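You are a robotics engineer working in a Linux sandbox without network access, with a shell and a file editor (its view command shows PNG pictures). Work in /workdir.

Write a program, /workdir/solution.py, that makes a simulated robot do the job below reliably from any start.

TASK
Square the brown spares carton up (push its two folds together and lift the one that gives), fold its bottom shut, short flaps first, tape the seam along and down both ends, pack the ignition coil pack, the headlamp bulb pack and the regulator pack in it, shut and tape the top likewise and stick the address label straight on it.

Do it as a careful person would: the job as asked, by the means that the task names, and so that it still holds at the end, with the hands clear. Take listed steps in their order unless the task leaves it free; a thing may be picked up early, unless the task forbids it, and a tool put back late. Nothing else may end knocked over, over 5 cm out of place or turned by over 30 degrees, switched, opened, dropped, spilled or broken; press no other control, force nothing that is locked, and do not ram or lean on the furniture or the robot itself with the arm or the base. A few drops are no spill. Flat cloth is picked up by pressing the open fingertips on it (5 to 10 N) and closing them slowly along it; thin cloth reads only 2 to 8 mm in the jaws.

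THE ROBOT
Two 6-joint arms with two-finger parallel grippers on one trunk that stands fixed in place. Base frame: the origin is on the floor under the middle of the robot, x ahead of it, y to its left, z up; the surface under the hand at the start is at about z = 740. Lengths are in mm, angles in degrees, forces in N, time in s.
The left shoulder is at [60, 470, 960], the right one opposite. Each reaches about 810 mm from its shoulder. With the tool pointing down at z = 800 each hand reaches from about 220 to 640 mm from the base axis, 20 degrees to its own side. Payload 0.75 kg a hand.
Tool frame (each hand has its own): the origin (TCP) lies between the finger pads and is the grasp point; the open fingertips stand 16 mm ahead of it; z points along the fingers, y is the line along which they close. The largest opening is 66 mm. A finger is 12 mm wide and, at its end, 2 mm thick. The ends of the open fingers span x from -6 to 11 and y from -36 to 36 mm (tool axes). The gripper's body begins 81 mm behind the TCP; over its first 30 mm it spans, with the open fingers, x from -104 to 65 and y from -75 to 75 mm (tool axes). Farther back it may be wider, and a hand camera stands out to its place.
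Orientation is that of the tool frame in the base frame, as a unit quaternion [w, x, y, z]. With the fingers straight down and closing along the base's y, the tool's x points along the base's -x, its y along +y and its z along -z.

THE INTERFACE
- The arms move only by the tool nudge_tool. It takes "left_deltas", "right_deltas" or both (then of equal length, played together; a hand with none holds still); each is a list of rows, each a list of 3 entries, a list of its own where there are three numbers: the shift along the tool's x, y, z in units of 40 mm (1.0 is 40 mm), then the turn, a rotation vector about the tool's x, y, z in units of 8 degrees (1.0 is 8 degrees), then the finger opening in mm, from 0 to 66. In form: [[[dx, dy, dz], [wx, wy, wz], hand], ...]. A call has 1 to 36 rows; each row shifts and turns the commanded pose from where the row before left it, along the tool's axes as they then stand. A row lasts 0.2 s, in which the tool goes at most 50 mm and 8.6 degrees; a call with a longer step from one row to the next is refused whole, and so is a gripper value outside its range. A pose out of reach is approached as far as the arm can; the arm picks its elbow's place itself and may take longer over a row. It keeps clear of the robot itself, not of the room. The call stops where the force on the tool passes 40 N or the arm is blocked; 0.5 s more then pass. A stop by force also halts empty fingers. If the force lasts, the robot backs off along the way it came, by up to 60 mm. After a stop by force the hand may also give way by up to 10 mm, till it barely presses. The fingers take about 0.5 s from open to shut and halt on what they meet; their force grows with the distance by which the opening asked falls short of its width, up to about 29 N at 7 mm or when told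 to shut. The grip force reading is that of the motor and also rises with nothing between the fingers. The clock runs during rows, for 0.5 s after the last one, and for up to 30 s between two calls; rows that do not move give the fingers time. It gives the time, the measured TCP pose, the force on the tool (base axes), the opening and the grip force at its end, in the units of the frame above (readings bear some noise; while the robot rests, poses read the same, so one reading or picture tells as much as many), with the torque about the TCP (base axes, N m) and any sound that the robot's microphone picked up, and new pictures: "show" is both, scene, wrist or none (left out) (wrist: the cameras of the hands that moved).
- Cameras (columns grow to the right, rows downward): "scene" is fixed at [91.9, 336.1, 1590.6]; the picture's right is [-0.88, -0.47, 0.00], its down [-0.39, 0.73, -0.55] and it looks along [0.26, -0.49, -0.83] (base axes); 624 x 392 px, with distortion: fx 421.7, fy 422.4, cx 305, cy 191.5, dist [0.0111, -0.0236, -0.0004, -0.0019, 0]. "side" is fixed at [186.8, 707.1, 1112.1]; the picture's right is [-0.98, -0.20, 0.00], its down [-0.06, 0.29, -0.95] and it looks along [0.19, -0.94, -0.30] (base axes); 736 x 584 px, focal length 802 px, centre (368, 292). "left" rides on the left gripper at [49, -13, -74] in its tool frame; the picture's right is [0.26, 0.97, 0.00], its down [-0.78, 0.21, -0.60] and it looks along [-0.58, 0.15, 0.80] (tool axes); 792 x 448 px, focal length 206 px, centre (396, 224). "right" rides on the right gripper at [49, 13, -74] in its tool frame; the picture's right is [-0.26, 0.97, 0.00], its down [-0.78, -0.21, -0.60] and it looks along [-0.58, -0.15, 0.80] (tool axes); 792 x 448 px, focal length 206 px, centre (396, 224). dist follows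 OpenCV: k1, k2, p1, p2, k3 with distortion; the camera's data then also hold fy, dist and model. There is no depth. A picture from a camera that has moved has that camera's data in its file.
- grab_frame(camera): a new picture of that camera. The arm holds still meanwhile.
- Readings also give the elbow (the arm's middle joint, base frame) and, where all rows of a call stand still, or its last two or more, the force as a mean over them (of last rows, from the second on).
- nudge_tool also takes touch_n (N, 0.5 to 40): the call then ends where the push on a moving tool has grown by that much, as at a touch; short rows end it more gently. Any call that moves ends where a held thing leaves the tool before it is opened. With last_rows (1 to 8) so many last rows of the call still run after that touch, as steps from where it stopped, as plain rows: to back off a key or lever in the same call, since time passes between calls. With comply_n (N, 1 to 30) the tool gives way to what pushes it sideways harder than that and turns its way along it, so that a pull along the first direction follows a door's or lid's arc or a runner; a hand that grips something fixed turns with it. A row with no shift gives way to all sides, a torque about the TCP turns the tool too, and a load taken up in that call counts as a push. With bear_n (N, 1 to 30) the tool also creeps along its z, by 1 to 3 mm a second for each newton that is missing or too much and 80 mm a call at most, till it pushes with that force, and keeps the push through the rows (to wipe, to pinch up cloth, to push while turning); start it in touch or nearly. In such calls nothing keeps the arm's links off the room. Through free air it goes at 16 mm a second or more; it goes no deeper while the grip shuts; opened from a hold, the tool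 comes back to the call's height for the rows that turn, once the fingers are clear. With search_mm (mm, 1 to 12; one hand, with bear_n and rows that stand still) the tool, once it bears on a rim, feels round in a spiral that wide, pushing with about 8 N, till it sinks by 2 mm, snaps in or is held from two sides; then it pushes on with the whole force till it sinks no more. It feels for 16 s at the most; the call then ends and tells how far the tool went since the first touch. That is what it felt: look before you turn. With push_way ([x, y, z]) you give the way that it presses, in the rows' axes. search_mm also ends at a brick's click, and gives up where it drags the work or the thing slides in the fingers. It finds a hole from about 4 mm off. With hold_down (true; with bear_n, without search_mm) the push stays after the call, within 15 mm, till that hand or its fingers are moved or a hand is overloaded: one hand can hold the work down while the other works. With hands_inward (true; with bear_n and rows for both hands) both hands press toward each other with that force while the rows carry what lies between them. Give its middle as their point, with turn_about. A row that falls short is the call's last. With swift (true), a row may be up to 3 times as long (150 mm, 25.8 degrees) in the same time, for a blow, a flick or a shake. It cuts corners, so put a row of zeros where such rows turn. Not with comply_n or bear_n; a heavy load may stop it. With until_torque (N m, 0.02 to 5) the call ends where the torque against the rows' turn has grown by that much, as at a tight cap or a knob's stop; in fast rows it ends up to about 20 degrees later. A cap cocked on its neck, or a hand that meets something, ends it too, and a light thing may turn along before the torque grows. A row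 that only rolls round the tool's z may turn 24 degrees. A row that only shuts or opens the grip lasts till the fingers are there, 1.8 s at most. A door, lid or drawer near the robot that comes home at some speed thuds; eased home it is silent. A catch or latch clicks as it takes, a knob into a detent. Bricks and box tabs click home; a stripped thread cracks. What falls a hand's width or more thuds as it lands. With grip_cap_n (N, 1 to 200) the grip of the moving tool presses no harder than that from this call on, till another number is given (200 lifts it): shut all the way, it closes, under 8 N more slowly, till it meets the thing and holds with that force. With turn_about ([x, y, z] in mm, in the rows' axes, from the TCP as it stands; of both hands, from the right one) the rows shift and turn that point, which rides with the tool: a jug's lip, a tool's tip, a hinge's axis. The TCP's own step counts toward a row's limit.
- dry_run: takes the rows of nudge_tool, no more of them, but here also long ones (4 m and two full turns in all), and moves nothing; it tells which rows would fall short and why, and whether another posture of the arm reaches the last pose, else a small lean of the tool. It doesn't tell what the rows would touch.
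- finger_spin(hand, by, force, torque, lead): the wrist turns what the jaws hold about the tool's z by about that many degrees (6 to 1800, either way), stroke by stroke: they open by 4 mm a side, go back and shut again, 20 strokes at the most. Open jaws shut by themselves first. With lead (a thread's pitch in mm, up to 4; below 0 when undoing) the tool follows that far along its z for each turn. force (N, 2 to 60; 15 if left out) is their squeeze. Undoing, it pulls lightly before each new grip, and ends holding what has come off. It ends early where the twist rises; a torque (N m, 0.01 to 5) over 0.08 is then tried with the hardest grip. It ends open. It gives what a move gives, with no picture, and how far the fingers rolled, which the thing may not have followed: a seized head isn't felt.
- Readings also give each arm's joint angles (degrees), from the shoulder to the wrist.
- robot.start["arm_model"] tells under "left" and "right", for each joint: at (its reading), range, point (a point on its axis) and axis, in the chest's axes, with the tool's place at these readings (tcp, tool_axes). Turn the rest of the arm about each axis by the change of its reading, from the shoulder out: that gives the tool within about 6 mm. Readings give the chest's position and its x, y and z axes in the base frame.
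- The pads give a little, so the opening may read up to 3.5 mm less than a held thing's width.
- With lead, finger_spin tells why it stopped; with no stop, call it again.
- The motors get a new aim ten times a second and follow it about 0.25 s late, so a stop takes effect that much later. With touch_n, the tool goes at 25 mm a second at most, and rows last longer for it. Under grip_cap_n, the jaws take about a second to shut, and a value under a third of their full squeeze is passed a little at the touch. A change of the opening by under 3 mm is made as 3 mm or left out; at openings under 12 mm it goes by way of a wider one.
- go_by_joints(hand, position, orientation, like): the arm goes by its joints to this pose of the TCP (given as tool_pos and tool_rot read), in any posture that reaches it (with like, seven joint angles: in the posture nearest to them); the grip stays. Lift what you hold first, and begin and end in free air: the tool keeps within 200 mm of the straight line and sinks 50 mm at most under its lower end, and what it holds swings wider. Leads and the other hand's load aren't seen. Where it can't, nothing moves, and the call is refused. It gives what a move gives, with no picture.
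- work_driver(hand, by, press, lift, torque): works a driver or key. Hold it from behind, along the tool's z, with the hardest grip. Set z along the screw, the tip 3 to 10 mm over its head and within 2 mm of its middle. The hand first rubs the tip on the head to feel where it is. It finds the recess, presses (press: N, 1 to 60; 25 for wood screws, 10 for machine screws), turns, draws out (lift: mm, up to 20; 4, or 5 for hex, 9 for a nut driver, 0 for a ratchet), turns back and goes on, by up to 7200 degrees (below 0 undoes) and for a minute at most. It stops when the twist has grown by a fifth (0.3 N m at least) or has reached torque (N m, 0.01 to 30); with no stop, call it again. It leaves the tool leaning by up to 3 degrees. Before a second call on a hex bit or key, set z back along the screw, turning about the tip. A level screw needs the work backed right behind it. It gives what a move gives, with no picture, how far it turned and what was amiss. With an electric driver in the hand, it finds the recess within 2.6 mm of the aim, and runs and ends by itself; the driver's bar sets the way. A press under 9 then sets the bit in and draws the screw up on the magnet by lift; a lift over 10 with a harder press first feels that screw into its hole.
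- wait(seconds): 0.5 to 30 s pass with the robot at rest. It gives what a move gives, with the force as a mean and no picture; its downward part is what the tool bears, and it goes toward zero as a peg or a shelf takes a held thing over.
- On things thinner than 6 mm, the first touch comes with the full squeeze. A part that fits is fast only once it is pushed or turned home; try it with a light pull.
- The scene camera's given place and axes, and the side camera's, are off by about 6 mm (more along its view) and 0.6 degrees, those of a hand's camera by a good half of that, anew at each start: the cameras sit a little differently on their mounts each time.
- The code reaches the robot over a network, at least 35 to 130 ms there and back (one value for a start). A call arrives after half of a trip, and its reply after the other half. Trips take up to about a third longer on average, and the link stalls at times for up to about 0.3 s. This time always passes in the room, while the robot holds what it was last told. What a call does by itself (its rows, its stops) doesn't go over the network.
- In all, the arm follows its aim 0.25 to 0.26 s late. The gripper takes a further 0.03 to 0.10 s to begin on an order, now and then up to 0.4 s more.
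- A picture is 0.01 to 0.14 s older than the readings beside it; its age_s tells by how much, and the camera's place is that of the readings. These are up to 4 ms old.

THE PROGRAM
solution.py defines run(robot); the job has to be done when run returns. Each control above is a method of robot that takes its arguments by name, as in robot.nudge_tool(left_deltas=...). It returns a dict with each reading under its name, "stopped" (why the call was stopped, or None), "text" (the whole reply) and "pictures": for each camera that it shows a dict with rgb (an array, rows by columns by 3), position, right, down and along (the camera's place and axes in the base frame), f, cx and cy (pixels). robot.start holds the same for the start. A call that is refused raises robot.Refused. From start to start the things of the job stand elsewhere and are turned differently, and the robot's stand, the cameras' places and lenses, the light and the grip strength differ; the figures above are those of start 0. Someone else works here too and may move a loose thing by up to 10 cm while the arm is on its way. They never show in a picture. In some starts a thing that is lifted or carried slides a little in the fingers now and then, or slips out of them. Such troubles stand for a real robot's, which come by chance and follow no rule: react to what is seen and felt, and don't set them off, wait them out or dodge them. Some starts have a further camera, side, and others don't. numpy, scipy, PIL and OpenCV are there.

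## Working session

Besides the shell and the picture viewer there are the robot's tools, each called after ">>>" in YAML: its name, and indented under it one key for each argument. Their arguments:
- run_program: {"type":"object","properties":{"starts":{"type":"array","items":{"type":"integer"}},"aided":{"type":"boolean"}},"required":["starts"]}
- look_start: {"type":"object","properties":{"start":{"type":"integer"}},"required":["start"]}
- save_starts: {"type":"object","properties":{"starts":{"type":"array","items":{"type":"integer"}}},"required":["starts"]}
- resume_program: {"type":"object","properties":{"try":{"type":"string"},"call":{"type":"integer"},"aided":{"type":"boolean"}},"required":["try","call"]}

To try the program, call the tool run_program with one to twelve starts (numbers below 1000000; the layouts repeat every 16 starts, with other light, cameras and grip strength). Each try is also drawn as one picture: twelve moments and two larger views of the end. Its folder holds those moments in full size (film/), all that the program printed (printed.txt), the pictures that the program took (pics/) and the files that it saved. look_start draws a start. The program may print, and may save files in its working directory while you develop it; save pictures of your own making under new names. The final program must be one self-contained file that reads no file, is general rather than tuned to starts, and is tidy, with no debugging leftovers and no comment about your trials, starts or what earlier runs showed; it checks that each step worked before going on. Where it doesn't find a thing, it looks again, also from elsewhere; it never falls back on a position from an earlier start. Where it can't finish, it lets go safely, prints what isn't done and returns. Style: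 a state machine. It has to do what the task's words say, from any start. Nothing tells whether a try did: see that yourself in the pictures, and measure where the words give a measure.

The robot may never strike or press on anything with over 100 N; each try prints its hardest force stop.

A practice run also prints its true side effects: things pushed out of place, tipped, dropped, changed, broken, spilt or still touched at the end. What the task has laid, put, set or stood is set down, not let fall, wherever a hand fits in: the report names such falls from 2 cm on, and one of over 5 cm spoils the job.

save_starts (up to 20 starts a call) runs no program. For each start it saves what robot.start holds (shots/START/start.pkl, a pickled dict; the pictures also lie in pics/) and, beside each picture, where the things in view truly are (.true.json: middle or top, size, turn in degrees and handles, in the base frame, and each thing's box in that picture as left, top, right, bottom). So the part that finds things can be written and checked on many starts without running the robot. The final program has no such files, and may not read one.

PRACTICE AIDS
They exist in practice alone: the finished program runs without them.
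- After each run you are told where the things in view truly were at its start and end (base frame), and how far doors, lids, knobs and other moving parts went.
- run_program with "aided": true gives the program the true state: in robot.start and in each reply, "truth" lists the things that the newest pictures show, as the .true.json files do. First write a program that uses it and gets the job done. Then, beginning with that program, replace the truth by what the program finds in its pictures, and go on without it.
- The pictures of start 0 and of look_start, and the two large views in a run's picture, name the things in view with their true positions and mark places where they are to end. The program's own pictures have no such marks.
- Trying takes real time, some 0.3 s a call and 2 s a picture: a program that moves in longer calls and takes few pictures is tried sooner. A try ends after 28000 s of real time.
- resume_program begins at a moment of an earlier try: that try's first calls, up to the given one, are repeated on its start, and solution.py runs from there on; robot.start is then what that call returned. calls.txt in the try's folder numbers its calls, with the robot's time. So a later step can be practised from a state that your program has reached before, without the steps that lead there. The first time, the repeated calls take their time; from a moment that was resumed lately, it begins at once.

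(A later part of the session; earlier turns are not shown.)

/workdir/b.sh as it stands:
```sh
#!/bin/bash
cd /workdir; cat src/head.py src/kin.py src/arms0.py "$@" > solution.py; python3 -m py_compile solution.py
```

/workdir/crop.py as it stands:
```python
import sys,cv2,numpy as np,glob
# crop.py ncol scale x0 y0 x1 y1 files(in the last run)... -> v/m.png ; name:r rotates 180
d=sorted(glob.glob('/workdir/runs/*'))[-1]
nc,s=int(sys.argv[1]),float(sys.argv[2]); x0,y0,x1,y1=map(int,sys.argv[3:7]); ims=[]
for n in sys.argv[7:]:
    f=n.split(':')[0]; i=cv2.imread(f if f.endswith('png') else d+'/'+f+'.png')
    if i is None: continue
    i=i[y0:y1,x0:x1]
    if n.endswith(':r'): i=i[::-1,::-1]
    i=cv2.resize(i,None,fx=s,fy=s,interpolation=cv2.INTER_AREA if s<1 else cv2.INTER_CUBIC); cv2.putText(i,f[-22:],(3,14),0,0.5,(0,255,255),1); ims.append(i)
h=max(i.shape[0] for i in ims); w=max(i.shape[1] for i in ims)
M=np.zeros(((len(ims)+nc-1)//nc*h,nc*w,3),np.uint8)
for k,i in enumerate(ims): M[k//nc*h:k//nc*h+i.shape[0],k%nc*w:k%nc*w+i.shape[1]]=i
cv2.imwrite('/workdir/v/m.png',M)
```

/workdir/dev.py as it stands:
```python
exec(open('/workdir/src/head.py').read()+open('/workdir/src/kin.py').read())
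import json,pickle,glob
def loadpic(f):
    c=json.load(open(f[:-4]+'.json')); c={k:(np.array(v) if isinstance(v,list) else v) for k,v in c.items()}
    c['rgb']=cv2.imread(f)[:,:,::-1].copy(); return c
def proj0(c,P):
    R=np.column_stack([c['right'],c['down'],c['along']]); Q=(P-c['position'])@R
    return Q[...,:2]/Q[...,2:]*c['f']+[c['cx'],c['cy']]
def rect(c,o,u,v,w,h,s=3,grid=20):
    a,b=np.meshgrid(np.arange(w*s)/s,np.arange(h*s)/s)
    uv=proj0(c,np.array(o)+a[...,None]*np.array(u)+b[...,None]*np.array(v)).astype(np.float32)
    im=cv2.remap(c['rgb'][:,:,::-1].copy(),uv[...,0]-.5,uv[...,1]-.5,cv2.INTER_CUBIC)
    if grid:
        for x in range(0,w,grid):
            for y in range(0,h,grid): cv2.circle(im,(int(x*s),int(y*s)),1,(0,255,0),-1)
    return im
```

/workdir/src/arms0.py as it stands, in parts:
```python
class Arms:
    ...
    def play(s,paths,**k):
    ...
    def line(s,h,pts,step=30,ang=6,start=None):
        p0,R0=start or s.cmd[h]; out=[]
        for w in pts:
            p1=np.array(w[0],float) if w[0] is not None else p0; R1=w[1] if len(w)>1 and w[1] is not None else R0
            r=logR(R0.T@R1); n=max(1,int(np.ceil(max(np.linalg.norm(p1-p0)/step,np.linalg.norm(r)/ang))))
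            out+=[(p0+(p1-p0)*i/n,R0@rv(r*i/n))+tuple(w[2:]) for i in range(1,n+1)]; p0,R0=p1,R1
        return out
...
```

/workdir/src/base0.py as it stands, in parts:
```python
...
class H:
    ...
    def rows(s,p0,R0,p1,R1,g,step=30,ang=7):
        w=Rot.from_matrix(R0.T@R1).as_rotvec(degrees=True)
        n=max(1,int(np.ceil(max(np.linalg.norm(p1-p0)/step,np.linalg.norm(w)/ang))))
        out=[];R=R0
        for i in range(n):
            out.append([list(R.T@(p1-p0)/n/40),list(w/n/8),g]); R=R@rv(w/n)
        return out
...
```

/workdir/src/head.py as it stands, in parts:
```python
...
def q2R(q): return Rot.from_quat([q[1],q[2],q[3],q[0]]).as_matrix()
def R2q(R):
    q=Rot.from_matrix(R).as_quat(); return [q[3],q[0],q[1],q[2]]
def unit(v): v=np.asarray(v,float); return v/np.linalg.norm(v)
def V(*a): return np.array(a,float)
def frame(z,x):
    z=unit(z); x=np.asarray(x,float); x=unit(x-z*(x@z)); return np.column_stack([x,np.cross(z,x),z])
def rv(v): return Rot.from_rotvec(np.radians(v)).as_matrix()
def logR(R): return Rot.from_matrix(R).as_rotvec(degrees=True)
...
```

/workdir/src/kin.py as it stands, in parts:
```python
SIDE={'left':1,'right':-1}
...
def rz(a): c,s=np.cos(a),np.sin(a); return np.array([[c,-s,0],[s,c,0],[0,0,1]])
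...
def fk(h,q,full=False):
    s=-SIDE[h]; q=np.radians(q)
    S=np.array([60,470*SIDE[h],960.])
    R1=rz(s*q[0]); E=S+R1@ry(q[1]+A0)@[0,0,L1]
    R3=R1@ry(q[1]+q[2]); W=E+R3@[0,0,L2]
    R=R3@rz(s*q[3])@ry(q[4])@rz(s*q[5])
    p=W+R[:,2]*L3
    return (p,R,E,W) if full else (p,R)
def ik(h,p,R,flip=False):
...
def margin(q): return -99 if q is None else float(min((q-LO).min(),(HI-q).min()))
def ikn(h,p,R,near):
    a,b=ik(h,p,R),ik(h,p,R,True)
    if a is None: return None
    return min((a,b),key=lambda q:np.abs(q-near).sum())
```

```bash
cd /workdir && cat > exp/e2.py <<'E'
def run(robot):
    A=Arms(robot); A.verbose=False; rng=np.random.default_rng(int(robot.start['left_tool_pos'][0]*10)); D=[]
    for i in range(50):
        paths={}
        for h in SIDE:
            for _ in range(1000):
                if i%3==0:
                    p=V(rng.uniform(300,520),SIDE[h]*rng.uniform(170,420),rng.uniform(900,1080)); R=rv(rng.uniform(-1,1,3)*[35,35,50])@frame(-Z,-X)
                else:
                    s=rng.choice([4,10,30]); p=A.cmd[h][0]+rng.normal(size=3)*s; R=rv(rng.normal(size=3)*s/6)@A.cmd[h][1]
                if p[2]<890 or abs(p[1])<160: continue
                w=A.line(h,[(p,R)],rng.choice([8,25]) if i%3 else 30,6); Q=[ik(h,*a) for a in w]
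                if min(margin(q) for q in Q)>8 and min(q[4] for q in Q)>20: break
            paths[h]=w
        c0=dict(A.cmd)
        A.play(paths)
        D.append(dict(c0=c0,paths=paths,now={a:b for a,b in A.now.items() if a!='pictures'}))
        if i%10==9: D[-1]['wait']={a:b for a,b in robot.wait(seconds=2).items() if a!='pictures'}
    pickle.dump((dict((a,b) for a,b in robot.start.items() if a!='pictures'),D),open('fr.pkl','wb'))
E
./b.sh exp/e2.py
```

```text
(no output)
```

>>> run_program:
  starts: [0,5]

```text
start 0: the program ran to its end; ended at 101 s after 55 calls; force stops 0; side effects: none; picture: runs/013_start0/film.png
truly, at the start (base frame, mm): brown spares carton middle [387.0, -150.0, 742.0], turned -90.0 degrees; ignition coil pack middle [332.0, 198.0, 770.0], turned -90.0 degrees; brown spares carton inside top [342.0, -150.0, 818.0], turned -90.0 degrees; headlamp bulb pack middle [287.0, 90.0, 771.0], turned -90.0 degrees; regulator pack middle [377.0, 90.0, 767.0], turned -90.0 degrees; address label middle [506.0, 120.0, 815.0], turned -90.0 degrees; small goods board middle [332.0, 130.0, 744.0], turned -90.0 degrees; label feeder middle [532.0, 120.0, 777.0], turned -90.0 degrees; brown spares carton left bottom flap middle [302.0, -115.0, 748.0], turned to 0.0 degrees (shut 90.0, open 0.0); brown spares carton front bottom flap middle [298.0, -150.0, 742.0], turned to 0.0 degrees (shut 90.0, open 0.0); brown spares carton left wall middle [387.0, -115.0, 748.0], turned to 2.0 degrees (shut 90.0, open 0.0); brown spares carton left top flap middle [472.0, -115.0, 748.0], turned to 0.0 degrees (shut 90.0, open 0.0); brown spares carton back bottom flap middle [298.0, -300.0, 751.0], turned to 0.0 degrees (shut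 90.0, open 0.0); brown spares carton back wall middle [387.0, -300.0, 751.0], turned to 178.0 degrees (shut 90.0, open 0.0); brown spares carton front top flap middle [476.0, -150.0, 742.0], turned to 0.0 degrees (shut 90.0, open 0.0); brown spares carton back top flap middle [476.0, -300.0, 751.0], turned to 0.0 degrees (shut 90.0, open 0.0)
truly, at the end (base frame, mm): brown spares carton middle [387.0, -150.0, 742.0], turned -90.0 degrees; ignition coil pack middle [332.0, 198.0, 770.0], turned -90.0 degrees; brown spares carton inside top [342.0, -150.0, 818.0], turned -90.0 degrees; headlamp bulb pack middle [287.0, 90.0, 771.0], turned -90.0 degrees; regulator pack middle [377.0, 90.0, 767.0], turned -90.0 degrees; address label middle [506.0, 120.0, 815.0], turned -90.0 degrees; brown spares carton back wall middle [387.0, -300.0, 751.0], turned to 178.0 degrees (shut 90.0, open 0.0); brown spares carton back top flap middle [476.0, -300.0, 751.0], turned to 0.0 degrees (shut 90.0, open 0.0); brown spares carton left wall middle [387.0, -115.0, 748.0], turned to 2.0 degrees (shut 90.0, open 0.0); brown spares carton back bottom flap middle [298.0, -300.0, 751.0], turned to 0.0 degrees (shut 90.0, open 0.0); brown spares carton front top flap middle [476.0, -150.0, 742.0], turned to 0.0 degrees (shut 90.0, open 0.0); brown spares carton front bottom flap middle [298.0, -150.0, 742.0], turned to 0.0 degrees (shut 90.0, open 0.0); brown spares carton left top flap middle [472.0, -115.0, 748.0], turned to 0.0 degrees (shut 90.0, open 0.0); brown spares carton left bottom flap middle [302.0, -115.0, 748.0], turned to 0.0 degrees (shut 90.0, open 0.0); label feeder middle [532.0, 120.0, 777.0], turned -90.0 degrees; carton leaflet middle [727.0, -210.0, 873.0],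 turned -90.0 degrees
truly, parts that move: brown spares carton left bottom flap turns from 90 (shut) to 0 (open) degrees: 0 at the start, 0 to 0 on the way, 0 at the end; brown spares carton front bottom flap turns from 90 (shut) to 0 (open) degrees: 0 at the start, 0 to 0 on the way, 0 at the end; brown spares carton left wall turns from 90 (shut) to 0 (open) degrees: 2 at the start, 2 to 2 on the way, 2 at the end; brown spares carton left top flap turns from 90 (shut) to 0 (open) degrees: 0 at the start, 0 to 0 on the way, 0 at the end; brown spares carton back bottom flap turns from 90 (shut) to 0 (open) degrees: 0 at the start, 0 to 0 on the way, 0 at the end; brown spares carton back wall turns from 90 (shut) to 0 (open) degrees: 178 at the start, 178 to 178 on the way, 178 at the end; brown spares carton front top flap turns from 90 (shut) to 0 (open) degrees: 0 at the start, 0 to 0 on the way, 0 at the end; brown spares carton back top flap turns from 90 (shut) to 0 (open) degrees: 0 at the start, 0 to 0 on the way, 0 at the end

start 5: the program ran to its end; ended at 108 s after 55 calls; force stops 0; side effects: none; picture: runs/013_start5/film.png
truly, at the start (base frame, mm): brown spares carton middle [457.0, -121.0, 742.0], turned -85.0 degrees; ignition coil pack middle [398.0, 261.0, 770.0], turned -96.0 degrees; brown spares carton inside top [413.0, -125.0, 818.0], turned -85.0 degrees; headlamp bulb pack middle [342.0, 158.0, 771.0], turned -96.0 degrees; regulator pack middle [431.0, 149.0, 767.0], turned -96.0 degrees; address label middle [582.0, 211.0, 815.0], turned -98.0 degrees; brown spares carton left bottom flap middle [369.0, -94.0, 748.0], turned to 0.0 degrees (shut 90.0, open 0.0); brown spares carton front bottom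 flap middle [369.0, -129.0, 742.0], turned to 0.0 degrees (shut 90.0, open 0.0); brown spares carton back bottom flap middle [382.0, -279.0, 751.0], turned to 0.0 degrees (shut 90.0, open 0.0); brown spares carton left wall middle [454.0, -86.0, 748.0], turned to 2.0 degrees (shut 90.0, open 0.0); small goods board middle [391.0, 193.0, 744.0], turned -96.0 degrees; brown spares carton back wall middle [471.0, -271.0, 751.0], turned to 178.0 degrees (shut 90.0, open 0.0); brown spares carton left top flap middle [539.0, -79.0, 748.0], turned to 0.0 degrees (shut 90.0, open 0.0); brown spares carton front top flap middle [546.0, -113.0, 742.0], turned to 0.0 degrees (shut 90.0, open 0.0); brown spares carton back top flap middle [559.0, -262.0, 751.0], turned to 0.0 degrees (shut 90.0, open 0.0); label feeder middle [608.0, 207.0, 777.0], turned -98.0 degrees
truly, at the end (base frame, mm): brown spares carton middle [457.0, -121.0, 742.0], turned -85.0 degrees; ignition coil pack middle [398.0, 261.0, 770.0], turned -96.0 degrees; brown spares carton inside top [413.0, -125.0, 818.0], turned -85.0 degrees; headlamp bulb pack middle [342.0, 158.0, 771.0], turned -96.0 degrees; regulator pack middle [431.0, 149.0, 767.0], turned -96.0 degrees; address label middle [582.0, 211.0, 815.0], turned -98.0 degrees; label feeder middle [608.0, 207.0, 777.0], turned -98.0 degrees; yellow patch lead middle [606.0, 590.0, 742.0]; small goods board middle [391.0, 193.0, 744.0], turned -96.0 degrees; yellow banana plug middle [738.0, 564.0, 746.0], turned 90.0 degrees; brown spares carton front bottom flap middle [369.0, -129.0, 742.0], turned to 0.0 degrees (shut 90.0, open 0.0); brown spares carton back wall middle [471.0, -271.0, 751.0], turned to 178.0 degrees (shut 90.0, open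 0.0); brown spares carton back bottom flap middle [382.0, -279.0, 751.0], turned to 0.0 degrees (shut 90.0, open 0.0); brown spares carton left bottom flap middle [369.0, -94.0, 748.0], turned to 0.0 degrees (shut 90.0, open 0.0); brown spares carton left wall middle [454.0, -86.0, 748.0], turned to 2.0 degrees (shut 90.0, open 0.0); yellow banana plug middle [738.0, 616.0, 746.0], turned 90.0 degrees
truly, parts that move: brown spares carton left bottom flap turns from 90 (shut) to 0 (open) degrees: 0 at the start, 0 to 0 on the way, 0 at the end; brown spares carton front bottom flap turns from 90 (shut) to 0 (open) degrees: 0 at the start, 0 to 0 on the way, 0 at the end; brown spares carton back bottom flap turns from 90 (shut) to 0 (open) degrees: 0 at the start, 0 to 0 on the way, 0 at the end; brown spares carton left wall turns from 90 (shut) to 0 (open) degrees: 2 at the start, 2 to 2 on the way, 2 at the end; brown spares carton back wall turns from 90 (shut) to 0 (open) degrees: 178 at the start, 178 to 178 on the way, 178 at the end; brown spares carton left top flap turns from 90 (shut) to 0 (open) degrees: 0 at the start, 0 to 0 on the way, 0 at the end; brown spares carton front top flap turns from 90 (shut) to 0 (open) degrees: 0 at the start, 0 to 0 on the way, 0 at the end; brown spares carton back top flap turns from 90 (shut) to 0 (open) degrees: 0 at the start, 0 to 0 on the way, 0 at the end
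```

```bash
cd /workdir && cat > fitf.py <<'E'
from dev import *
np.set_printoptions(precision=2)
def grav(h,q):
    # unit gravity torque shapes: masses at elbow, wrist, tool
    out=[]
    for i in range(6):
        d=np.zeros(6); d[i]=0.01
        a=fk(h,q+d,True); b=fk(h,q-d,True)
        out.append([(a[k][2]-b[k][2])/np.radians(.02)/1000 for k in (2,3,0)])
    return np.array(out)
for f in sorted(glob.glob('runs/013*/fr.pkl')):
    s,D=pickle.load(open(f,'rb'))
    for h in SIDE:
        qc=[ik(h,*D[0]['c0'][h])]; idx=[]; qm=[]
        for d in D:
            qc+=[ik(h,*w) for w in d['paths'][h]]; idx.append(len(qc)-1); qm.append(ik(h,np.array(d['now'][h+'_tool_pos']),q2R(d['now'][h+'_tool_rot'])))
        qc=np.array(qc); qm=np.array(qm); G=np.array([grav(h,q) for q in qc])
        print(f,h,'raw rms',(qm-qc[idx]).std(0),'mean',(qm-qc[idx]).mean(0))
        P=np.zeros_like(qm)
        for j in range(6):
            def pred(x):
                q=qc[0,j]; o=[]
                for k in range(len(qc)):
                    g=G[k,j]; c=qc[k,j]+x[1]+x[2]*g[1]+x[3]*g[2]; d=x[0]+x[4]*abs(g[2])
                    q=np.clip(q,c-d,c+d); o.append(q)
                return np.array(o)[idx]
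            r=least_squares(lambda x:np.r_[pred(x)-qm[:,j],x[2:]*.02],[.4,0,0,0,0]); P[:,j]=pred(r.x)
            print('  j',j,r.x,'rms',r.fun[:-3].std().round(3))
        e=np.array([fk(h,a)[0]-fk(h,b)[0] for a,b in zip(P,qm)]); e0=np.array([fk(h,a)[0]-fk(h,b)[0] for a,b in zip(qc[idx],qm)])
        print('  tcp rms',np.sqrt((e**2).mean(0)),'was',np.sqrt((e0**2).mean(0)))
        print('  wait drift',[np.round(np.array(d['wait'][h+'_tool_pos'])-d['now'][h+'_tool_pos'],1).tolist() for d in D if 'wait' in d])
E
python3 fitf.py
```

```text
runs/013_start0/fr.pkl left raw rms [0.34 0.47 0.47 0.43 0.32 0.54] mean [-0.01  0.02  0.16  0.29 -0.03 -0.21]
  j 0 [ 0.3  -0.06  0.    0.    0.  ] rms 0.183
  j 1 [-0.26 -0.7  -1.77 -0.5   1.99] rms 0.218
  j 2 [-0.1  -2.13 -5.47 -2.55  1.59] rms 0.237
  j 3 [ 0.12  0.31 -0.    6.79  5.72] rms 0.364
  j 4 [-0.07 -0.01 -0.   -0.52  3.69] rms 0.277
  j 5 [ 0.29 -0.25  0.    0.    0.  ] rms 0.474
  tcp rms [0.92 0.96 1.13] was [1.76 2.27 2.88]
  wait drift [[-0.2, -0.5, 0.0], [-0.3, 0.3, -0.4], [0.4, -0.1, 0.4], [-0.4, -0.2, -0.1], [0.1, 0.0, 0.7]]
runs/013_start0/fr.pkl right raw rms [0.4  0.56 0.53 0.57 0.29 0.61] mean [-0.32  0.07  0.23  0.73 -0.06 -0.45]
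  j 0 [ 0.32 -0.27  0.    0.    0.  ] rms 0.269
  j 1 [-0.03 -0.73 -0.   -2.51  1.72] rms 0.24
  j 2 [ 0.41 -1.3  -2.33 -2.83  0.22] rms 0.291
  j 3 [ 0.2   0.75 -0.    0.99  1.82] rms 0.489
  j 4 [-0.02 -0.06  0.    1.17  3.16] rms 0.265
  j 5 [ 0.35 -0.41  0.    0.    0.  ] rms 0.5
  tcp rms [1.1  1.66 1.37] was [2.24 2.21 3.05]
  wait drift [[0.1, 0.4, 0.2], [0.3, 0.2, 0.1], [-0.2, -0.1, -0.2], [0.3, -0.2, 0.1], [-0.3, 0.0, 0.2]]
runs/013_start5/fr.pkl left raw rms [0.25 0.51 0.53 0.38 0.28 0.51] mean [-0.16  0.01  0.19  0.49  0.01 -0.11]
  j 0 [ 0.19 -0.15  0.    0.    0.  ] rms 0.187
  j 1 [ 0.19 -1.33 -3.08 -0.64  1.01] rms 0.159
  j 2 [ 0.33 -0.34 -1.12 -0.65  0.61] rms 0.21
  j 3 [ 0.21  0.47 -0.    2.09 -0.04] rms 0.284
  j 4 [ 0.01  0.05 -0.   -0.77  1.91] rms 0.251
  j 5 [ 0.4  -0.08  0.    0.    0.  ] rms 0.352
  tcp rms [0.86 1.31 1.37] was [2.09 1.75 3.16]
  wait drift [[-0.2, 0.1, 0.0], [0.3, 0.1, 0.9], [0.3, -0.1, 0.1], [-0.3, 0.1, 0.7], [-0.2, 0.2, 0.1]]
runs/013_start5/fr.pkl right raw rms [0.33 0.62 0.69 0.34 0.3  0.42] mean [-0.07  0.11  0.04  0.44 -0.06 -0.15]
  j 0 [ 0.31 -0.09  0.    0.    0.  ] rms 0.116
  j 1 [ 0.53  0.47 -0.45  0.97  0.23] rms 0.231
  j 2 [ 0.25 -0.98 -1.42 -2.31  1.22] rms 0.395
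  j 3 [ 0.42  0.41 -0.   -0.06 -3.03] rms 0.24
  j 4 [ 0.01 -0.07  0.    0.34  2.46] rms 0.272
  j 5 [ 0.35 -0.17  0.    0.    0.  ] rms 0.261
  tcp rms [1.28 0.8  1.14] was [2.09 2.57 3.36]
  wait drift [[-0.5, -0.2, 0.0], [0.1, -0.1, -0.1], [-0.4, -0.2, 0.1], [-0.6, -0.4, -0.5], [0.3, 0.2, 0.3]]
```

```bash
cd /workdir && cat > fitf2.py <<'E'
from dev import *
np.set_printoptions(precision=3)
def grav(h,q):
    out=[]
    for i in range(6):
        d=np.zeros(6); d[i]=0.01
        a=fk(h,q+d,True); b=fk(h,q-d,True)
        out.append([(a[k][2]-b[k][2])/np.radians(.02)/1000 for k in (2,3,0)])
    return np.array(out)@[0.6,0.9,0.5]
S=[]
for f in sorted(glob.glob('runs/013*/fr.pkl')):
    s,D=pickle.load(open(f,'rb'))
    for h in SIDE:
        qc=[ik(h,*D[0]['c0'][h])]; idx=[]; qm=[]
        for d in D:
            qc+=[ik(h,*w) for w in d['paths'][h]]; idx.append(len(qc)-1); qm.append(ik(h,np.array(d['now'][h+'_tool_pos']),q2R(d['now'][h+'_tool_rot'])))
        qc=np.array(qc); qm=np.array(qm); G=np.array([grav(h,q) for q in qc]); S.append((h,qc,qm,idx,G,np.array([np.delete(d['now'][h+'_joint angles'],2) for d in D])))
print('ik vs read',[(s[2]-s[5]).mean(0) for s in S])
PP=[np.zeros_like(s[2]) for s in S]
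for j in range(6):
    def pred(x,n):
        h,qc,qm,idx,G,_=S[n]; q=qc[0,j]; o=[]
        for k in range(len(qc)):
            g=G[k,j]; c=qc[k,j]+x[2]*g+x[3+n]; d=x[0]+x[1]*abs(g)
            q=min(max(q,c-d),c+d); o.append(q)
        return np.array(o)[idx]
    r=least_squares(lambda x:np.r_[np.concatenate([pred(x,n)-S[n][2][:,j] for n in range(4)]),x[1:3]*.1,x[3:]*1],[.4,0,0,0,0,0,0]); print(j,r.x,r.fun[:200].std(),'g',S[0][4][:,j].mean(),S[0][4][:,j].std())
    for n in range(4): PP[n][:,j]=pred(r.x,n)
for P,s in zip(PP,S):
    e=np.array([fk(s[0],a)[0]-fk(s[0],b)[0] for a,b in zip(P,s[2])]); print(np.sqrt((e**2).mean(0)),abs(e).max(0))
h,qc,qm,idx,G,_=S[1]
for j in (0,1): print(np.c_[np.diff(qc[idx,j]),(qm-qc[idx])[1:,j]].round(2).tolist())
E
python3 fitf2.py
```

```text
ik vs read [array([-0.004, -0.091,  0.107, -0.009, -0.028,  0.05 ]), array([ 0.004, -0.105,  0.112, -0.017, -0.039,  0.063]), array([ 0.006, -0.091,  0.108, -0.019, -0.035,  0.063]), array([ 0.012, -0.094,  0.129, -0.029, -0.046,  0.077])]
0 [ 0.275 -0.     0.    -0.052 -0.271 -0.144 -0.086] 0.20370724476120303 g 0.0 0.0
1 [ 0.071  0.82  -0.892 -0.35  -0.316 -0.391 -0.32 ] 0.22623200519454076 g -0.5702126663703402 0.11688765137042482
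2 [-0.201  1.688 -0.965 -0.237 -0.219 -0.212 -0.331] 0.316720492820468 g -0.40699584692767865 0.02497730609011107
3 [0.238 0.875 2.792 0.29  0.735 0.456 0.438] 0.37255714715396737 g 0.001972454025242899 0.02064348487397235
4 [ 0.024  3.736 -0.449 -0.023 -0.036  0.043 -0.054] 0.26978915983832763 g -0.005659525014933793 0.02922158331084219
5 [ 0.348 -0.     0.    -0.258 -0.397 -0.079 -0.165] 0.4099315865643843 g 0.0 0.0
[1.049 0.935 1.004] [2.603 1.886 2.045]
[1.083 1.769 1.333] [2.976 3.375 4.37 ]
[0.807 1.379 1.425] [2.393 3.778 3.681]
[1.343 0.864 1.315] [2.793 1.877 3.406]
[[0.67, -0.64], [0.43, -0.62], [-8.26, -0.03], [3.43, -0.43], [-8.44, -0.21], [3.46, -1.47], [2.59, -1.29], [-1.85, -0.42], [25.02, -0.12], [-0.31, 0.17], [0.48, -0.22], [-3.95, 0.25], [-0.61, 0.36], [-0.28, 0.14], [-30.51, 0.0], [-8.33, -0.32], [-0.16, -0.61], [1.45, -0.75], [1.78, -0.57], [3.43, -0.47], [3.0, -0.49], [-7.91, 0.09], [-0.12, 0.12], [8.08, -0.74], [-0.07, -0.64], [-1.09, -0.05], [7.63, -0.57], [-0.35, -0.12], [-2.58, 0.29], [-18.54, 0.56], [0.47, -0.46], [3.32, -0.72], [32.41, -0.7], [2.54, -0.76], [0.73, -0.54], [-11.23, 0.13], [0.33, -0.13], [1.95, -0.58], [-9.18, 0.28], [1.32, -0.59], [-0.34, -0.23], [14.11, -0.26], [0.57, -0.53], [0.6, -0.55], [0.22, -0.55], [-0.22, -0.31], [-8.3, 0.11], [1.75, -0.55], [1.47, -0.4]]
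[[1.77, -0.61], [-1.21, 0.68], [-24.37, 0.53], [2.53, -0.63], [-0.22, -0.14], [-24.84, 0.3], [-2.02, 0.32], [-0.91, 0.35], [38.59, 0.02], [-0.44, 0.53], [1.85, -0.61], [0.32, -0.22], [-0.1, -0.09], [0.97, -0.54], [-26.45, 0.21], [-1.66, 0.28], [1.19, -0.4], [28.76, -0.44], [3.21, -0.37], [4.26, -0.33], [-16.02, 0.4], [9.14, -0.57], [0.45, -0.22], [12.82, -0.42], [-0.37, 0.08], [-0.89, 1.1], [-45.95, 0.3], [-0.53, 0.17], [-1.11, 0.31], [-3.99, 0.43], [-5.49, 0.66], [1.22, 0.12], [29.28, -0.92], [-12.35, 0.3], [11.92, -0.83], [19.68, -0.49], [1.39, -0.49], [-2.3, 1.02], [13.76, -0.07], [4.31, -0.4], [0.45, -0.22], [-20.17, 0.88], [-1.81, 1.04], [1.54, -0.48], [2.25, 0.15], [-0.86, 1.14], [-12.36, 0.63], [25.52, 0.14], [-2.15, 1.39]]
```

```bash
cd /workdir && cat > src/arms0.py <<'E'
PLAY=V(.33,.55,.5,.3,.2,.35); SAG=V(0,.15,.15,0,0,0)
class Arms:
    def __init__(s,robot):
        s.robot=robot; s.now=robot.start; s.verbose=True; s.truth={}
        s.cmd={h:s.pose(h) for h in SIDE}; s.goal=dict(s.cmd); s.way={h:np.zeros(6) for h in SIDE}; s.trust={h:1. for h in SIDE}
        s.gap={h:66 if s.now[h+'_finger_gap']>60 else (0 if s.now[h+'_grasp_force']>3 or s.now[h+'_finger_gap']<3 else s.now[h+'_finger_gap']) for h in SIDE}
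    def pose(s,h): return np.array(s.now[h+'_tool_pos']),q2R(s.now[h+'_tool_rot'])
    def joints(s,h): return np.delete(s.now[h+'_joint angles'],2)
    def force(s,h): return np.array(s.now[h+'_force'])
    def err(s,h): return s.pose(h)[0]-s.goal[h][0]
    def aims(s,h,path):
        q=ikn(h,*s.pose(h),s.joints(h)); way=s.way[h]; out=[]
        for j,w in enumerate(path):
            n=ikn(h,w[0],w[1],q)
            if margin(n)<1: print('!! reach',h,j,len(path),w[0],n); raise RuntimeError('reach')
            way=np.clip(way+(n-q)/.15,-1,1); q=n
            out.append(fk(h,q+PLAY*way-SAG)+(w[2] if len(w)>2 else None,way))
        return out
    def play(s,paths,free=True,**k):
        n=max(len(v) for v in paths.values())
        paths={h:v+[v[-1]]*(n-len(v)) for h,v in paths.items()}
        aims={h:s.aims(h,v) for h,v in paths.items()}
        for i in range(0,n,36):
            a={}
            for h,v in aims.items():
                p,R=s.cmd[h]; rows=[]
                for w in v[i:i+36]:
                    if w[2] is not None: s.gap[h]=w[2]
                    d=R.T@(w[0]-p); r=logR(R.T@w[1]); d*=min(1,49/(np.linalg.norm(d)+1e-9)); r*=min(1,8.5/(np.linalg.norm(r)+1e-9))
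                    rows.append([(d/40).tolist(),(r/8).tolist(),float(s.gap[h])]); p,R=p+R@d,R@rv(r)
                a[h+'_deltas']=rows; s.cmd[h]=(p,R); s.way[h]=w[3]; s.goal[h]=paths[h][min(i+35,n-1)][:2]
            s.now=s.robot.nudge_tool(**a,**k)
            if s.now['stopped']: break
        for h in paths:
            p,R=s.pose(h); e=p-s.goal[h][0]; r=logR(R@s.goal[h][1].T)
            if s.verbose: print(f"{s.now['t']:.1f}",h[0],p,'err',e,r,'F',s.force(h),'g',s.now[h+'_finger_gap'],s.now[h+'_grasp_force'],(s.now['stopped'] or '')[:110])
            if s.now['stopped']:
                s.cmd[h]=s.goal[h]=(p,R); s.trust[h]=1.; s.way[h]=np.zeros(6)
            elif 'bear_n' in k:
                w=unit(s.goal[h][1]@k.get('push_way',Z)); s.cmd[h]=(s.cmd[h][0]+w*(e@w+k['bear_n']/2.5),s.cmd[h][1]); s.goal[h]=(s.goal[h][0]+w*(e@w+k['bear_n']/2.5),s.goal[h][1]); s.trust[h]=1.
            elif free is True or (free and h in free):
                g=s.trust[h]; s.cmd[h]=(s.cmd[h][0]+g*e*min(1,12/(np.linalg.norm(e)+1e-9)),rv(g*r*min(1,3/(np.linalg.norm(r)+1e-9)))@s.cmd[h][1]); s.trust[h]=max(.35,g*.6)
        if s.verbose:
            for l in s.now['text'].split('\n'):
                if 'sound' in l or 'heard' in l or 'short' in l: print('   >>',l[:200])
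        return not s.now['stopped']
    def bear(s,h,way,n,rows=8,**k):
        return s.play({h:[s.goal[h]]*rows},bear_n=n,push_way=(s.goal[h][1].T@unit(way)).tolist(),**k)
    def line(s,h,pts,step=30,ang=6,start=None):
        p0,R0=start or s.goal[h]; out=[]
        for w in pts:
            p1=np.array(w[0],float) if w[0] is not None else p0; R1=w[1] if len(w)>1 and w[1] is not None else R0
            r=logR(R0.T@R1); n=max(1,int(np.ceil(max(np.linalg.norm(p1-p0)/step,np.linalg.norm(r)/ang))))
            out+=[(p0+(p1-p0)*i/n,R0@rv(r*i/n))+tuple(w[2:]) for i in range(1,n+1)]; p0,R0=p1,R1
        return out
    def move(s,h,p,R=None,g=None,step=30,ang=6,**k):
        return s.play({h:s.line(h,[(p,R) if g is None else (p,R,g)],step,ang)},**k)
    def path(s,h,pts,step=30,ang=6,**k): return s.play({h:s.line(h,pts,step,ang)},**k)
    def both(s,l,r,step=30,ang=6,**k): return s.play({'left':s.line('left',l,step,ang),'right':s.line('right',r,step,ang)},**k)
    def arc(s,h,p,R,step=35,ang=6.5,flip=None):
        q0=ikn(h,*s.goal[h],s.joints(h)); q1=ikn(h,p,R,q0) if flip is None else ik(h,p,R,flip); assert q1 is not None,(p,R)
        n=2
        while True:
            w=[fk(h,q0+(q1-q0)*i/n) for i in range(n+1)]
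            if max(np.linalg.norm(a[0]-b[0]) for a,b in zip(w,w[1:]))<step and max(np.linalg.norm(logR(a[1].T@b[1])) for a,b in zip(w,w[1:]))<ang: return w[1:]
            n+=1+n//8
    def swing(s,h,p,R,**k): return s.play({h:s.arc(h,p,R,**k)})
    def go(s,h,p,R,flip=False):
        q=ik(h,p,R,flip); s.now=s.robot.go_by_joints(hand=h,position=list(map(float,p)),orientation=list(map(float,R2q(R))),like=np.insert(q,2,0).tolist()); s.cmd[h]=s.goal[h]=(np.array(p,float),R); s.way[h]=np.zeros(6)
        if s.verbose: print(f"{s.now['t']:.1f} go",h[0],s.pose(h)[0]-p,s.joints(h),q,s.now['stopped'])
    def grip(s,h,g,n=3,**k): return s.play({h:[s.goal[h]+(g,)]*n},free=False,**k)
    def by(s,h,d,**k): return s.move(h,s.goal[h][0]+d,**k)
    def pic(s,cam,name=None):
        r=s.robot.grab_frame(camera=cam); c=r['pictures'][cam]
        if name: cv2.imwrite(name+'.png',c['rgb'][:,:,::-1]); pickle.dump(dict(c,truth=r.get('truth'),now={a:b for a,b in s.now.items() if a not in('pictures','truth')}),open(name+'.pkl','wb'))
        s.truth={t['name'].replace('brown spares ',''):t for t in r.get('truth',[])}
        return c
    def tell(s,*keys):
        o=[]
        for n,t in s.truth.items():
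            if any(k in n for k in keys if k!='carton' or n=='carton') and 'inside' not in n:
                n=n.replace('carton ','').replace('bottom','B').replace('top','T').replace(' flap','')
                o.append(f"{n}:{t['now']:.0f}" if 'now' in t else f"{n}:{t.get('centre',t.get('top'))} yaw {t.get('yaw')} tilt {t.get('tilt')} {t.get('foot_top_z')}")
        print('   TRUTH','; '.join(sorted(o)))
    def see(s,name,*keys): s.pic('scene',name); s.tell(*(keys or ('wall','carton','flap')))
E
cat > exp/sq.py <<'E'
def tilted(d,th,roll):
    t=np.radians(th); z=unit(d)*np.sin(t)-Z*np.cos(t); return frame(z,unit(d)*np.cos(t)+Z*np.sin(t))@rz(np.radians(roll))
def tip(p,R): return np.array(p,float)-R[:,2]*16,R
def tipof(P): return P[0]+P[1][:,2]*16
def square(A,c,yaw,over=100):
    u=V(np.cos(np.radians(yaw)),np.sin(np.radians(yaw)),0); c=V(c[0],c[1],740)
    Lf=c-u*110; Hn=c+u*110; Rf=c+u*260
    RL=tilted(u,15,90); RR=tilted(-u,15,-90)
    A.play({'left':[w+(0,) for w in A.arc('left',*tip(Lf-u*18+Z*90,RL),flip=False)],'right':[w+(0,) for w in A.arc('right',*tip(Rf+u*20+Z*90,RR),flip=False)]})
    A.both([tip(Lf-u*18+Z*20,RL)],[tip(Rf+u*20+Z*20,RR)],step=15)
    A.both([tip(Lf-u*18-Z*8,RL)],[tip(Rf+u*20-Z*8,RR)],step=5,free=False)
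    zl,zr=[tipof(A.pose(h))[2]-740 for h in SIDE]; print('table',zl,zr)
    A.both([tip(Lf-u*18+Z*(zl+1),RL),tip(Lf-u*3+Z*(zl+1),RL)],[tip(Rf+u*20+Z*(zr+1),RR),tip(Rf-u*1+Z*(zr+1),RR)],step=3,free=False)
    A.pic('right','r1');A.pic('left','l1'); A.see('s0','wall','carton'); A.pic('side','d0')
    p0=Rf+Z*(zr+1); l0=Lf-u*3+Z*(zl+1)
    def sh(th): return np.clip((th-30)/50,0,1)
    def at(th): t=np.radians(th); return tip(p0+148*(u*(np.cos(t)-1)+Z*np.sin(t))-u*(2+min(th/3,3))+u*35*sh(th),tilted(-u,15+30*sh(th),-90))
    def lt(th): return tip(l0+u*35*sh(th),tilted(u,15+17*sh(th),90))
    for a,b in ((0,15),(15,30),(30,60),(60,over)):
        T=np.linspace(a,b,13)[1:]
        A.play({'right':[at(t) for t in T],'left':[lt(t) for t in T]},free=False); A.see(f's{b}','wall','carton'); A.pic('side',f'd{b}')
E
cat > exp/e1.py <<'E'
def run(robot):
    A=Arms(robot)
    square(A,(387,-150),-90)
    A.by('right',V(0,-60,0),step=10);A.by('right',V(0,-100,50)); A.see('s5')
    robot.wait(seconds=10); A.see('s6')
E
./b.sh exp/sq.py exp/e1.py
```

```text
(no output)
```

>>> run_program:
  starts: [0]
  aided: true

```text
start 0: the program ran to its end; ended at 36 s after 25 calls; force stops 1, the hardest at 41 N; side effects: none; picture: runs/014_start0/film.png
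truly, at the start (base frame, mm): brown spares carton middle [387.0, -150.0, 742.0], turned -90.0 degrees; ignition coil pack middle [332.0, 198.0, 770.0], turned -90.0 degrees; brown spares carton inside top [342.0, -150.0, 818.0], turned -90.0 degrees; headlamp bulb pack middle [287.0, 90.0, 771.0], turned -90.0 degrees; regulator pack middle [377.0, 90.0, 767.0], turned -90.0 degrees; address label middle [506.0, 120.0, 815.0], turned -90.0 degrees; small goods board middle [332.0, 130.0, 744.0], turned -90.0 degrees; label feeder middle [532.0, 120.0, 777.0], turned -90.0 degrees; brown spares carton left bottom flap middle [302.0, -115.0, 748.0], turned to 0.0 degrees (shut 90.0, open 0.0); brown spares carton front bottom flap middle [298.0, -150.0, 742.0], turned to 0.0 degrees (shut 90.0, open 0.0); brown spares carton left wall middle [387.0, -115.0, 748.0], turned to 2.0 degrees (shut 90.0, open 0.0); brown spares carton left top flap middle [472.0, -115.0, 748.0], turned to 0.0 degrees (shut 90.0, open 0.0); brown spares carton back bottom flap middle [298.0, -300.0, 751.0], turned to 0.0 degrees (shut 90.0, open 0.0); brown spares carton back wall middle [387.0, -300.0, 751.0], turned to 178.0 degrees (shut 90.0, open 0.0); brown spares carton front top flap middle [476.0, -150.0, 742.0], turned to 0.0 degrees (shut 90.0, open 0.0); brown spares carton back top flap middle [476.0, -300.0, 751.0], turned to 0.0 degrees (shut 90.0, open 0.0)
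truly, at the end (base frame, mm): brown spares carton middle [389.0, -180.0, 742.0], turned -89.0 degrees; ignition coil pack middle [332.0, 198.0, 770.0], turned -90.0 degrees; brown spares carton inside top [344.0, -181.0, 818.0], turned -89.0 degrees; headlamp bulb pack middle [287.0, 90.0, 771.0], turned -90.0 degrees; regulator pack middle [377.0, 90.0, 767.0], turned -90.0 degrees; address label middle [506.0, 120.0, 815.0], turned -90.0 degrees; brown spares carton left wall middle [388.0, -145.0, 748.0], turned to 2.0 degrees (shut 90.0, open 0.0); brown spares carton left top flap middle [473.0, -144.0, 748.0], turned to 0.0 degrees (shut 90.0, open 0.0); brown spares carton left bottom flap middle [303.0, -146.0, 748.0], turned to 0.0 degrees (shut 90.0, open 0.0); brown spares carton front top flap middle [477.0, -179.0, 742.0], turned to 0.0 degrees (shut 90.0, open 0.0); brown spares carton front bottom flap middle [300.0, -181.0, 742.0], turned to 0.0 degrees (shut 90.0, open 0.0); small goods board middle [332.0, 130.0, 744.0], turned -90.0 degrees; brown spares carton right wall middle [390.0, -365.0, 744.0], turned to 2.0 degrees (shut 90.0, open 0.0); red tape gun middle [417.0, -550.0, 769.0], turned 10.0 degrees; brown spares carton back wall middle [390.0, -330.0, 751.0], turned to 178.0 degrees (shut 90.0, open 0.0); brown spares carton right bottom flap middle [305.0, -366.0, 744.0], turned to -0.0 degrees (shut 90.0, open 0.0)
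truly, parts that move: brown spares carton left bottom flap turns from 90 (shut) to 0 (open) degrees: 0 at the start, 0 to 0 on the way, 0 at the end; brown spares carton front bottom flap turns from 90 (shut) to 0 (open) degrees: 0 at the start, 0 to 0 on the way, 0 at the end; brown spares carton left wall turns from 90 (shut) to 0 (open) degrees: 2 at the start, 2 to 2 on the way, 2 at the end; brown spares carton left top flap turns from 90 (shut) to 0 (open) degrees: 0 at the start, 0 to 0 on the way, 0 at the end; brown spares carton back bottom flap turns from 90 (shut) to 0 (open) degrees: 0 at the start, 0 to 0 on the way, 0 at the end; brown spares carton back wall turns from 90 (shut) to 0 (open) degrees: 178 at the start, 178 to 178 on the way, 178 at the end; brown spares carton front top flap turns from 90 (shut) to 0 (open) degrees: 0 at the start, 0 to 0 on the way, 0 at the end; brown spares carton back top flap turns from 90 (shut) to 0 (open) degrees: 0 at the start, 0 to 0 on the way, 0 at the end
18.9 754.8] err [ 1.3 -1.   7.3] [ 0.2 -0.2 -0.1] F [-2.5  3.1  0.6] g 0.0 21.4 stopped in row 6 (right hand): the force on the tool passed its limit at 41 N (the readings are from after the
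6.6 r [ 389.6 -429.8  758.7] err [ 2.6  4.3 11.2] [ 0.6 -0.3  0.5] F [0.9 1.8 1.1] g 0.0 0.0 stopped in row 6 (right hand): the force on the tool passed its limit at 41 N (the readings are from after the
table -0.6677379060866997 3.2916414652720505
8.9 l [388.5 -33.4 758.2] err [ 1.5 -0.5  2.4] [-0.4 -0.3  0. ] F [-7.8 13.1  3.6] g 0.0 21.4 
8.9 r [ 385.8 -416.6  758.8] err [-1.2 -3.5 -0.9] [-0.4  0.2 -0.4] F [ 2.8 -1.  -3.5] g 0.0 0.1 
   TRUTH back wall:178; carton:[387.0, -147.0, 742.0] yaw -90.0 tilt 0 [740.0, 743.0]; left wall:2; right wall:2
12.3 r [ 387.2 -408.3  796.8] err [ 0.2 -4.2 -1.3] [-0.2  0.3  0.2] F [-1.  -2.2 -7. ] g 0.0 0.1 
12.3 l [388.5 -33.7 758.1] err [ 1.5 -0.8  2.3] [-0.4 -0.3  0. ] F [-7.4 10.1  2.1] g 0.0 21.6 
   TRUTH back wall:178; carton:[387.0, -146.0, 742.0] yaw -90.0 tilt 0 [740.0, 743.0]; left wall:2; right wall:2
15.5 r [ 386.7 -391.9  831.8] err [-0.3 -2.6 -1.9] [-0.5  0.3  0. ] F [ 0.4 -1.1 -6.1] g 0.0 0.1 
15.5 l [388.4 -34.1 758.1] err [ 1.4 -1.2  2.3] [-0.4 -0.3  0. ] F [-5.8  8.9  3.1] g 0.0 21.9 
   TRUTH back wall:178; carton:[387.0, -146.0, 742.0] yaw -90.0 tilt 0 [740.0, 743.0]; left wall:2; right wall:2
18.6 r [ 387.2 -362.5  884. ] err [ 0.2 -1.8 -1.9] [-0.4  0.2  0.2] F [ 0.5  1.9 -5.2] g 0.0 0.1 
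18.6 l [389.4 -51.9 756.6] err [ 2.4 -0.7  1.8] [-0.1 -0.1  0.1] F [ 6.5 -9.2 -2.5] g 0.0 20.7 
   TRUTH back wall:178; carton:[389.0, -167.0, 742.0] yaw -90.0 tilt 0 [740.0, 744.0]; left wall:2; right wall:2
21.8 r [ 387.2 -281.7  898.2] err [ 0.2 -4.1 -3.2] [-0.4 -0.  -0. ] F [-7.5 -1.8  1.6] g 0.0 0.1 
21.8 l [387.5 -63.5 754.9] err [0.5 0.  1. ] [-0.5 -0.1  0.1] F [ 4.1 -6.5 -0.5] g 0.0 21.7 
   TRUTH back wall:178; carton:[389.0, -180.0, 742.0] yaw -89.0 tilt 0 [740.0, 743.0]; left wall:2; right wall:2
23.7 r [ 384.5 -340.8  898.1] err [-2.5 -3.2 -3.3] [-0.6  0.3  0.1] F [ 7.9  0.7 -4.2] g 0.0 0.1 
25.1 r [ 388.  -438.8  949.1] err [ 1.  -1.2 -2.3] [ 0.2 -0.4 -0.3] F [ 0.6  2.1 -5.1] g 0.0 0.1 
   TRUTH back wall:178; carton:[389.0, -180.0, 742.0] yaw -89.0 tilt 0 [740.0, 743.0]; front B:0; front T:0; left B:0; left T:0; left wall:2; right B:-0; right wall:2
   TRUTH back wall:178; carton:[389.0, -180.0, 742.0] yaw -89.0 tilt 0 [740.0, 743.0]; front B:0; front T:0; left B:0; left T:0; left wall:2; right B:-0; right wall:2
```

```bash
cd /workdir && cat > last.sh <<'E'
#!/bin/bash
d=$(ls -d /workdir/runs/* | tail -1); echo $d; cut -c1-${1:-230} $d/printed.txt
E
chmod +x last.sh; ./last.sh; python3 crop.py 3 0.9 150 100 650 500 d0 d15 d30 d60 d100
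```

```text
/workdir/runs/014_start0
3.0 l [385.7 -20.1 846.6] err [-1.3 -2.2  1.1] [-0.1 -0.3  0.2] F [-8.1 12.4  1. ] g 0.0 22.1 
3.0 r [ 385.2 -429.9  847.4] err [-1.8  4.2  1.9] [1.  0.1 0. ] F [ 8.7  0.8 -4.1] g 0.0 22.6 
4.6 l [388.6 -14.7 775.1] err [ 1.6  3.2 -0.4] [-0.1  0.3 -0. ] F [-0.3 -1.8  3.2] g 0.0 21.7 
4.6 r [ 386.7 -435.6  774.3] err [-0.3 -1.5 -1.2] [ 0.1 -0.1 -0.5] F [ 1.8 -1.   3.6] g 0.0 22.7 
6.6 l [388.3 -18.9 754.8] err [ 1.3 -1.   7.3] [ 0.2 -0.2 -0.1] F [-2.5  3.1  0.6] g 0.0 21.4 stopped in row 6 (right hand): the force on the tool passed its limit at 41 N (the readings are from after the
6.6 r [ 389.6 -429.8  758.7] err [ 2.6  4.3 11.2] [ 0.6 -0.3  0.5] F [0.9 1.8 1.1] g 0.0 0.0 stopped in row 6 (right hand): the force on the tool passed its limit at 41 N (the readings are from after the
table -0.6677379060866997 3.2916414652720505
8.9 l [388.5 -33.4 758.2] err [ 1.5 -0.5  2.4] [-0.4 -0.3  0. ] F [-7.8 13.1  3.6] g 0.0 21.4 
8.9 r [ 385.8 -416.6  758.8] err [-1.2 -3.5 -0.9] [-0.4  0.2 -0.4] F [ 2.8 -1.  -3.5] g 0.0 0.1 
   TRUTH back wall:178; carton:[387.0, -147.0, 742.0] yaw -90.0 tilt 0 [740.0, 743.0]; left wall:2; right wall:2
12.3 r [ 387.2 -408.3  796.8] err [ 0.2 -4.2 -1.3] [-0.2  0.3  0.2] F [-1.  -2.2 -7. ] g 0.0 0.1 
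12.3 l [388.5 -33.7 758.1] err [ 1.5 -0.8  2.3] [-0.4 -0.3  0. ] F [-7.4 10.1  2.1] g 0.0 21.6 
   TRUTH back wall:178; carton:[387.0, -146.0, 742.0] yaw -90.0 tilt 0 [740.0, 743.0]; left wall:2; right wall:2
15.5 r [ 386.7 -391.9  831.8] err [-0.3 -2.6 -1.9] [-0.5  0.3  0. ] F [ 0.4 -1.1 -6.1] g 0.0 0.1 
15.5 l [388.4 -34.1 758.1] err [ 1.4 -1.2  2.3] [-0.4 -0.3  0. ] F [-5.8  8.9  3.1] g 0.0 21.9 
   TRUTH back wall:178; carton:[387.0, -146.0, 742.0] yaw -90.0 tilt 0 [740.0, 743.0]; left wall:2; right wall:2
18.6 r [ 387.2 -362.5  884. ] err [ 0.2 -1.8 -1.9] [-0.4  0.2  0.2] F [ 0.5  1.9 -5.2] g 0.0 0.1 
18.6 l [389.4 -51.9 756.6] err [ 2.4 -0.7  1.8] [-0.1 -0.1  0.1] F [ 6.5 -9.2 -2.5] g 0.0 20.7 
   TRUTH back wall:178; carton:[389.0, -167.0, 742.0] yaw -90.0 tilt 0 [740.0, 744.0]; left wall:2; right wall:2
21.8 r [ 387.2 -281.7  898.2] err [ 0.2 -4.1 -3.2] [-0.4 -0.  -0. ] F [-7.5 -1.8  1.6] g 0.0 0.1 
21.8 l [387.5 -63.5 754.9] err [0.5 0.  1. ] [-0.5 -0.1  0.1] F [ 4.1 -6.5 -0.5] g 0.0 21.7 
   TRUTH back wall:178; carton:[389.0, -180.0, 742.0] yaw -89.0 tilt 0 [740.0, 743.0]; left wall:2; right wall:2
23.7 r [ 384.5 -340.8  898.1] err [-2.5 -3.2 -3.3] [-0.6  0.3  0.1] F [ 7.9  0.7 -4.2] g 0.0 0.1 
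25.1 r [ 388.  -438.8  949.1] err [ 1.  -1.2 -2.3] [ 0.2 -0.4 -0.3] F [ 0.6  2.1 -5.1] g 0.0 0.1 
   TRUTH back wall:178; carton:[389.0, -180.0, 742.0] yaw -89.0 tilt 0 [740.0, 743.0]; front B:0; front T:0; left B:0; left T:0; left wall:2; right B:-0; right wall:2
   TRUTH back wall:178; carton:[389.0, -180.0, 742.0] yaw -89.0 tilt 0 [740.0, 743.0]; front B:0; front T:0; left B:0; left T:0; left wall:2; right B:-0; right wall:2
```

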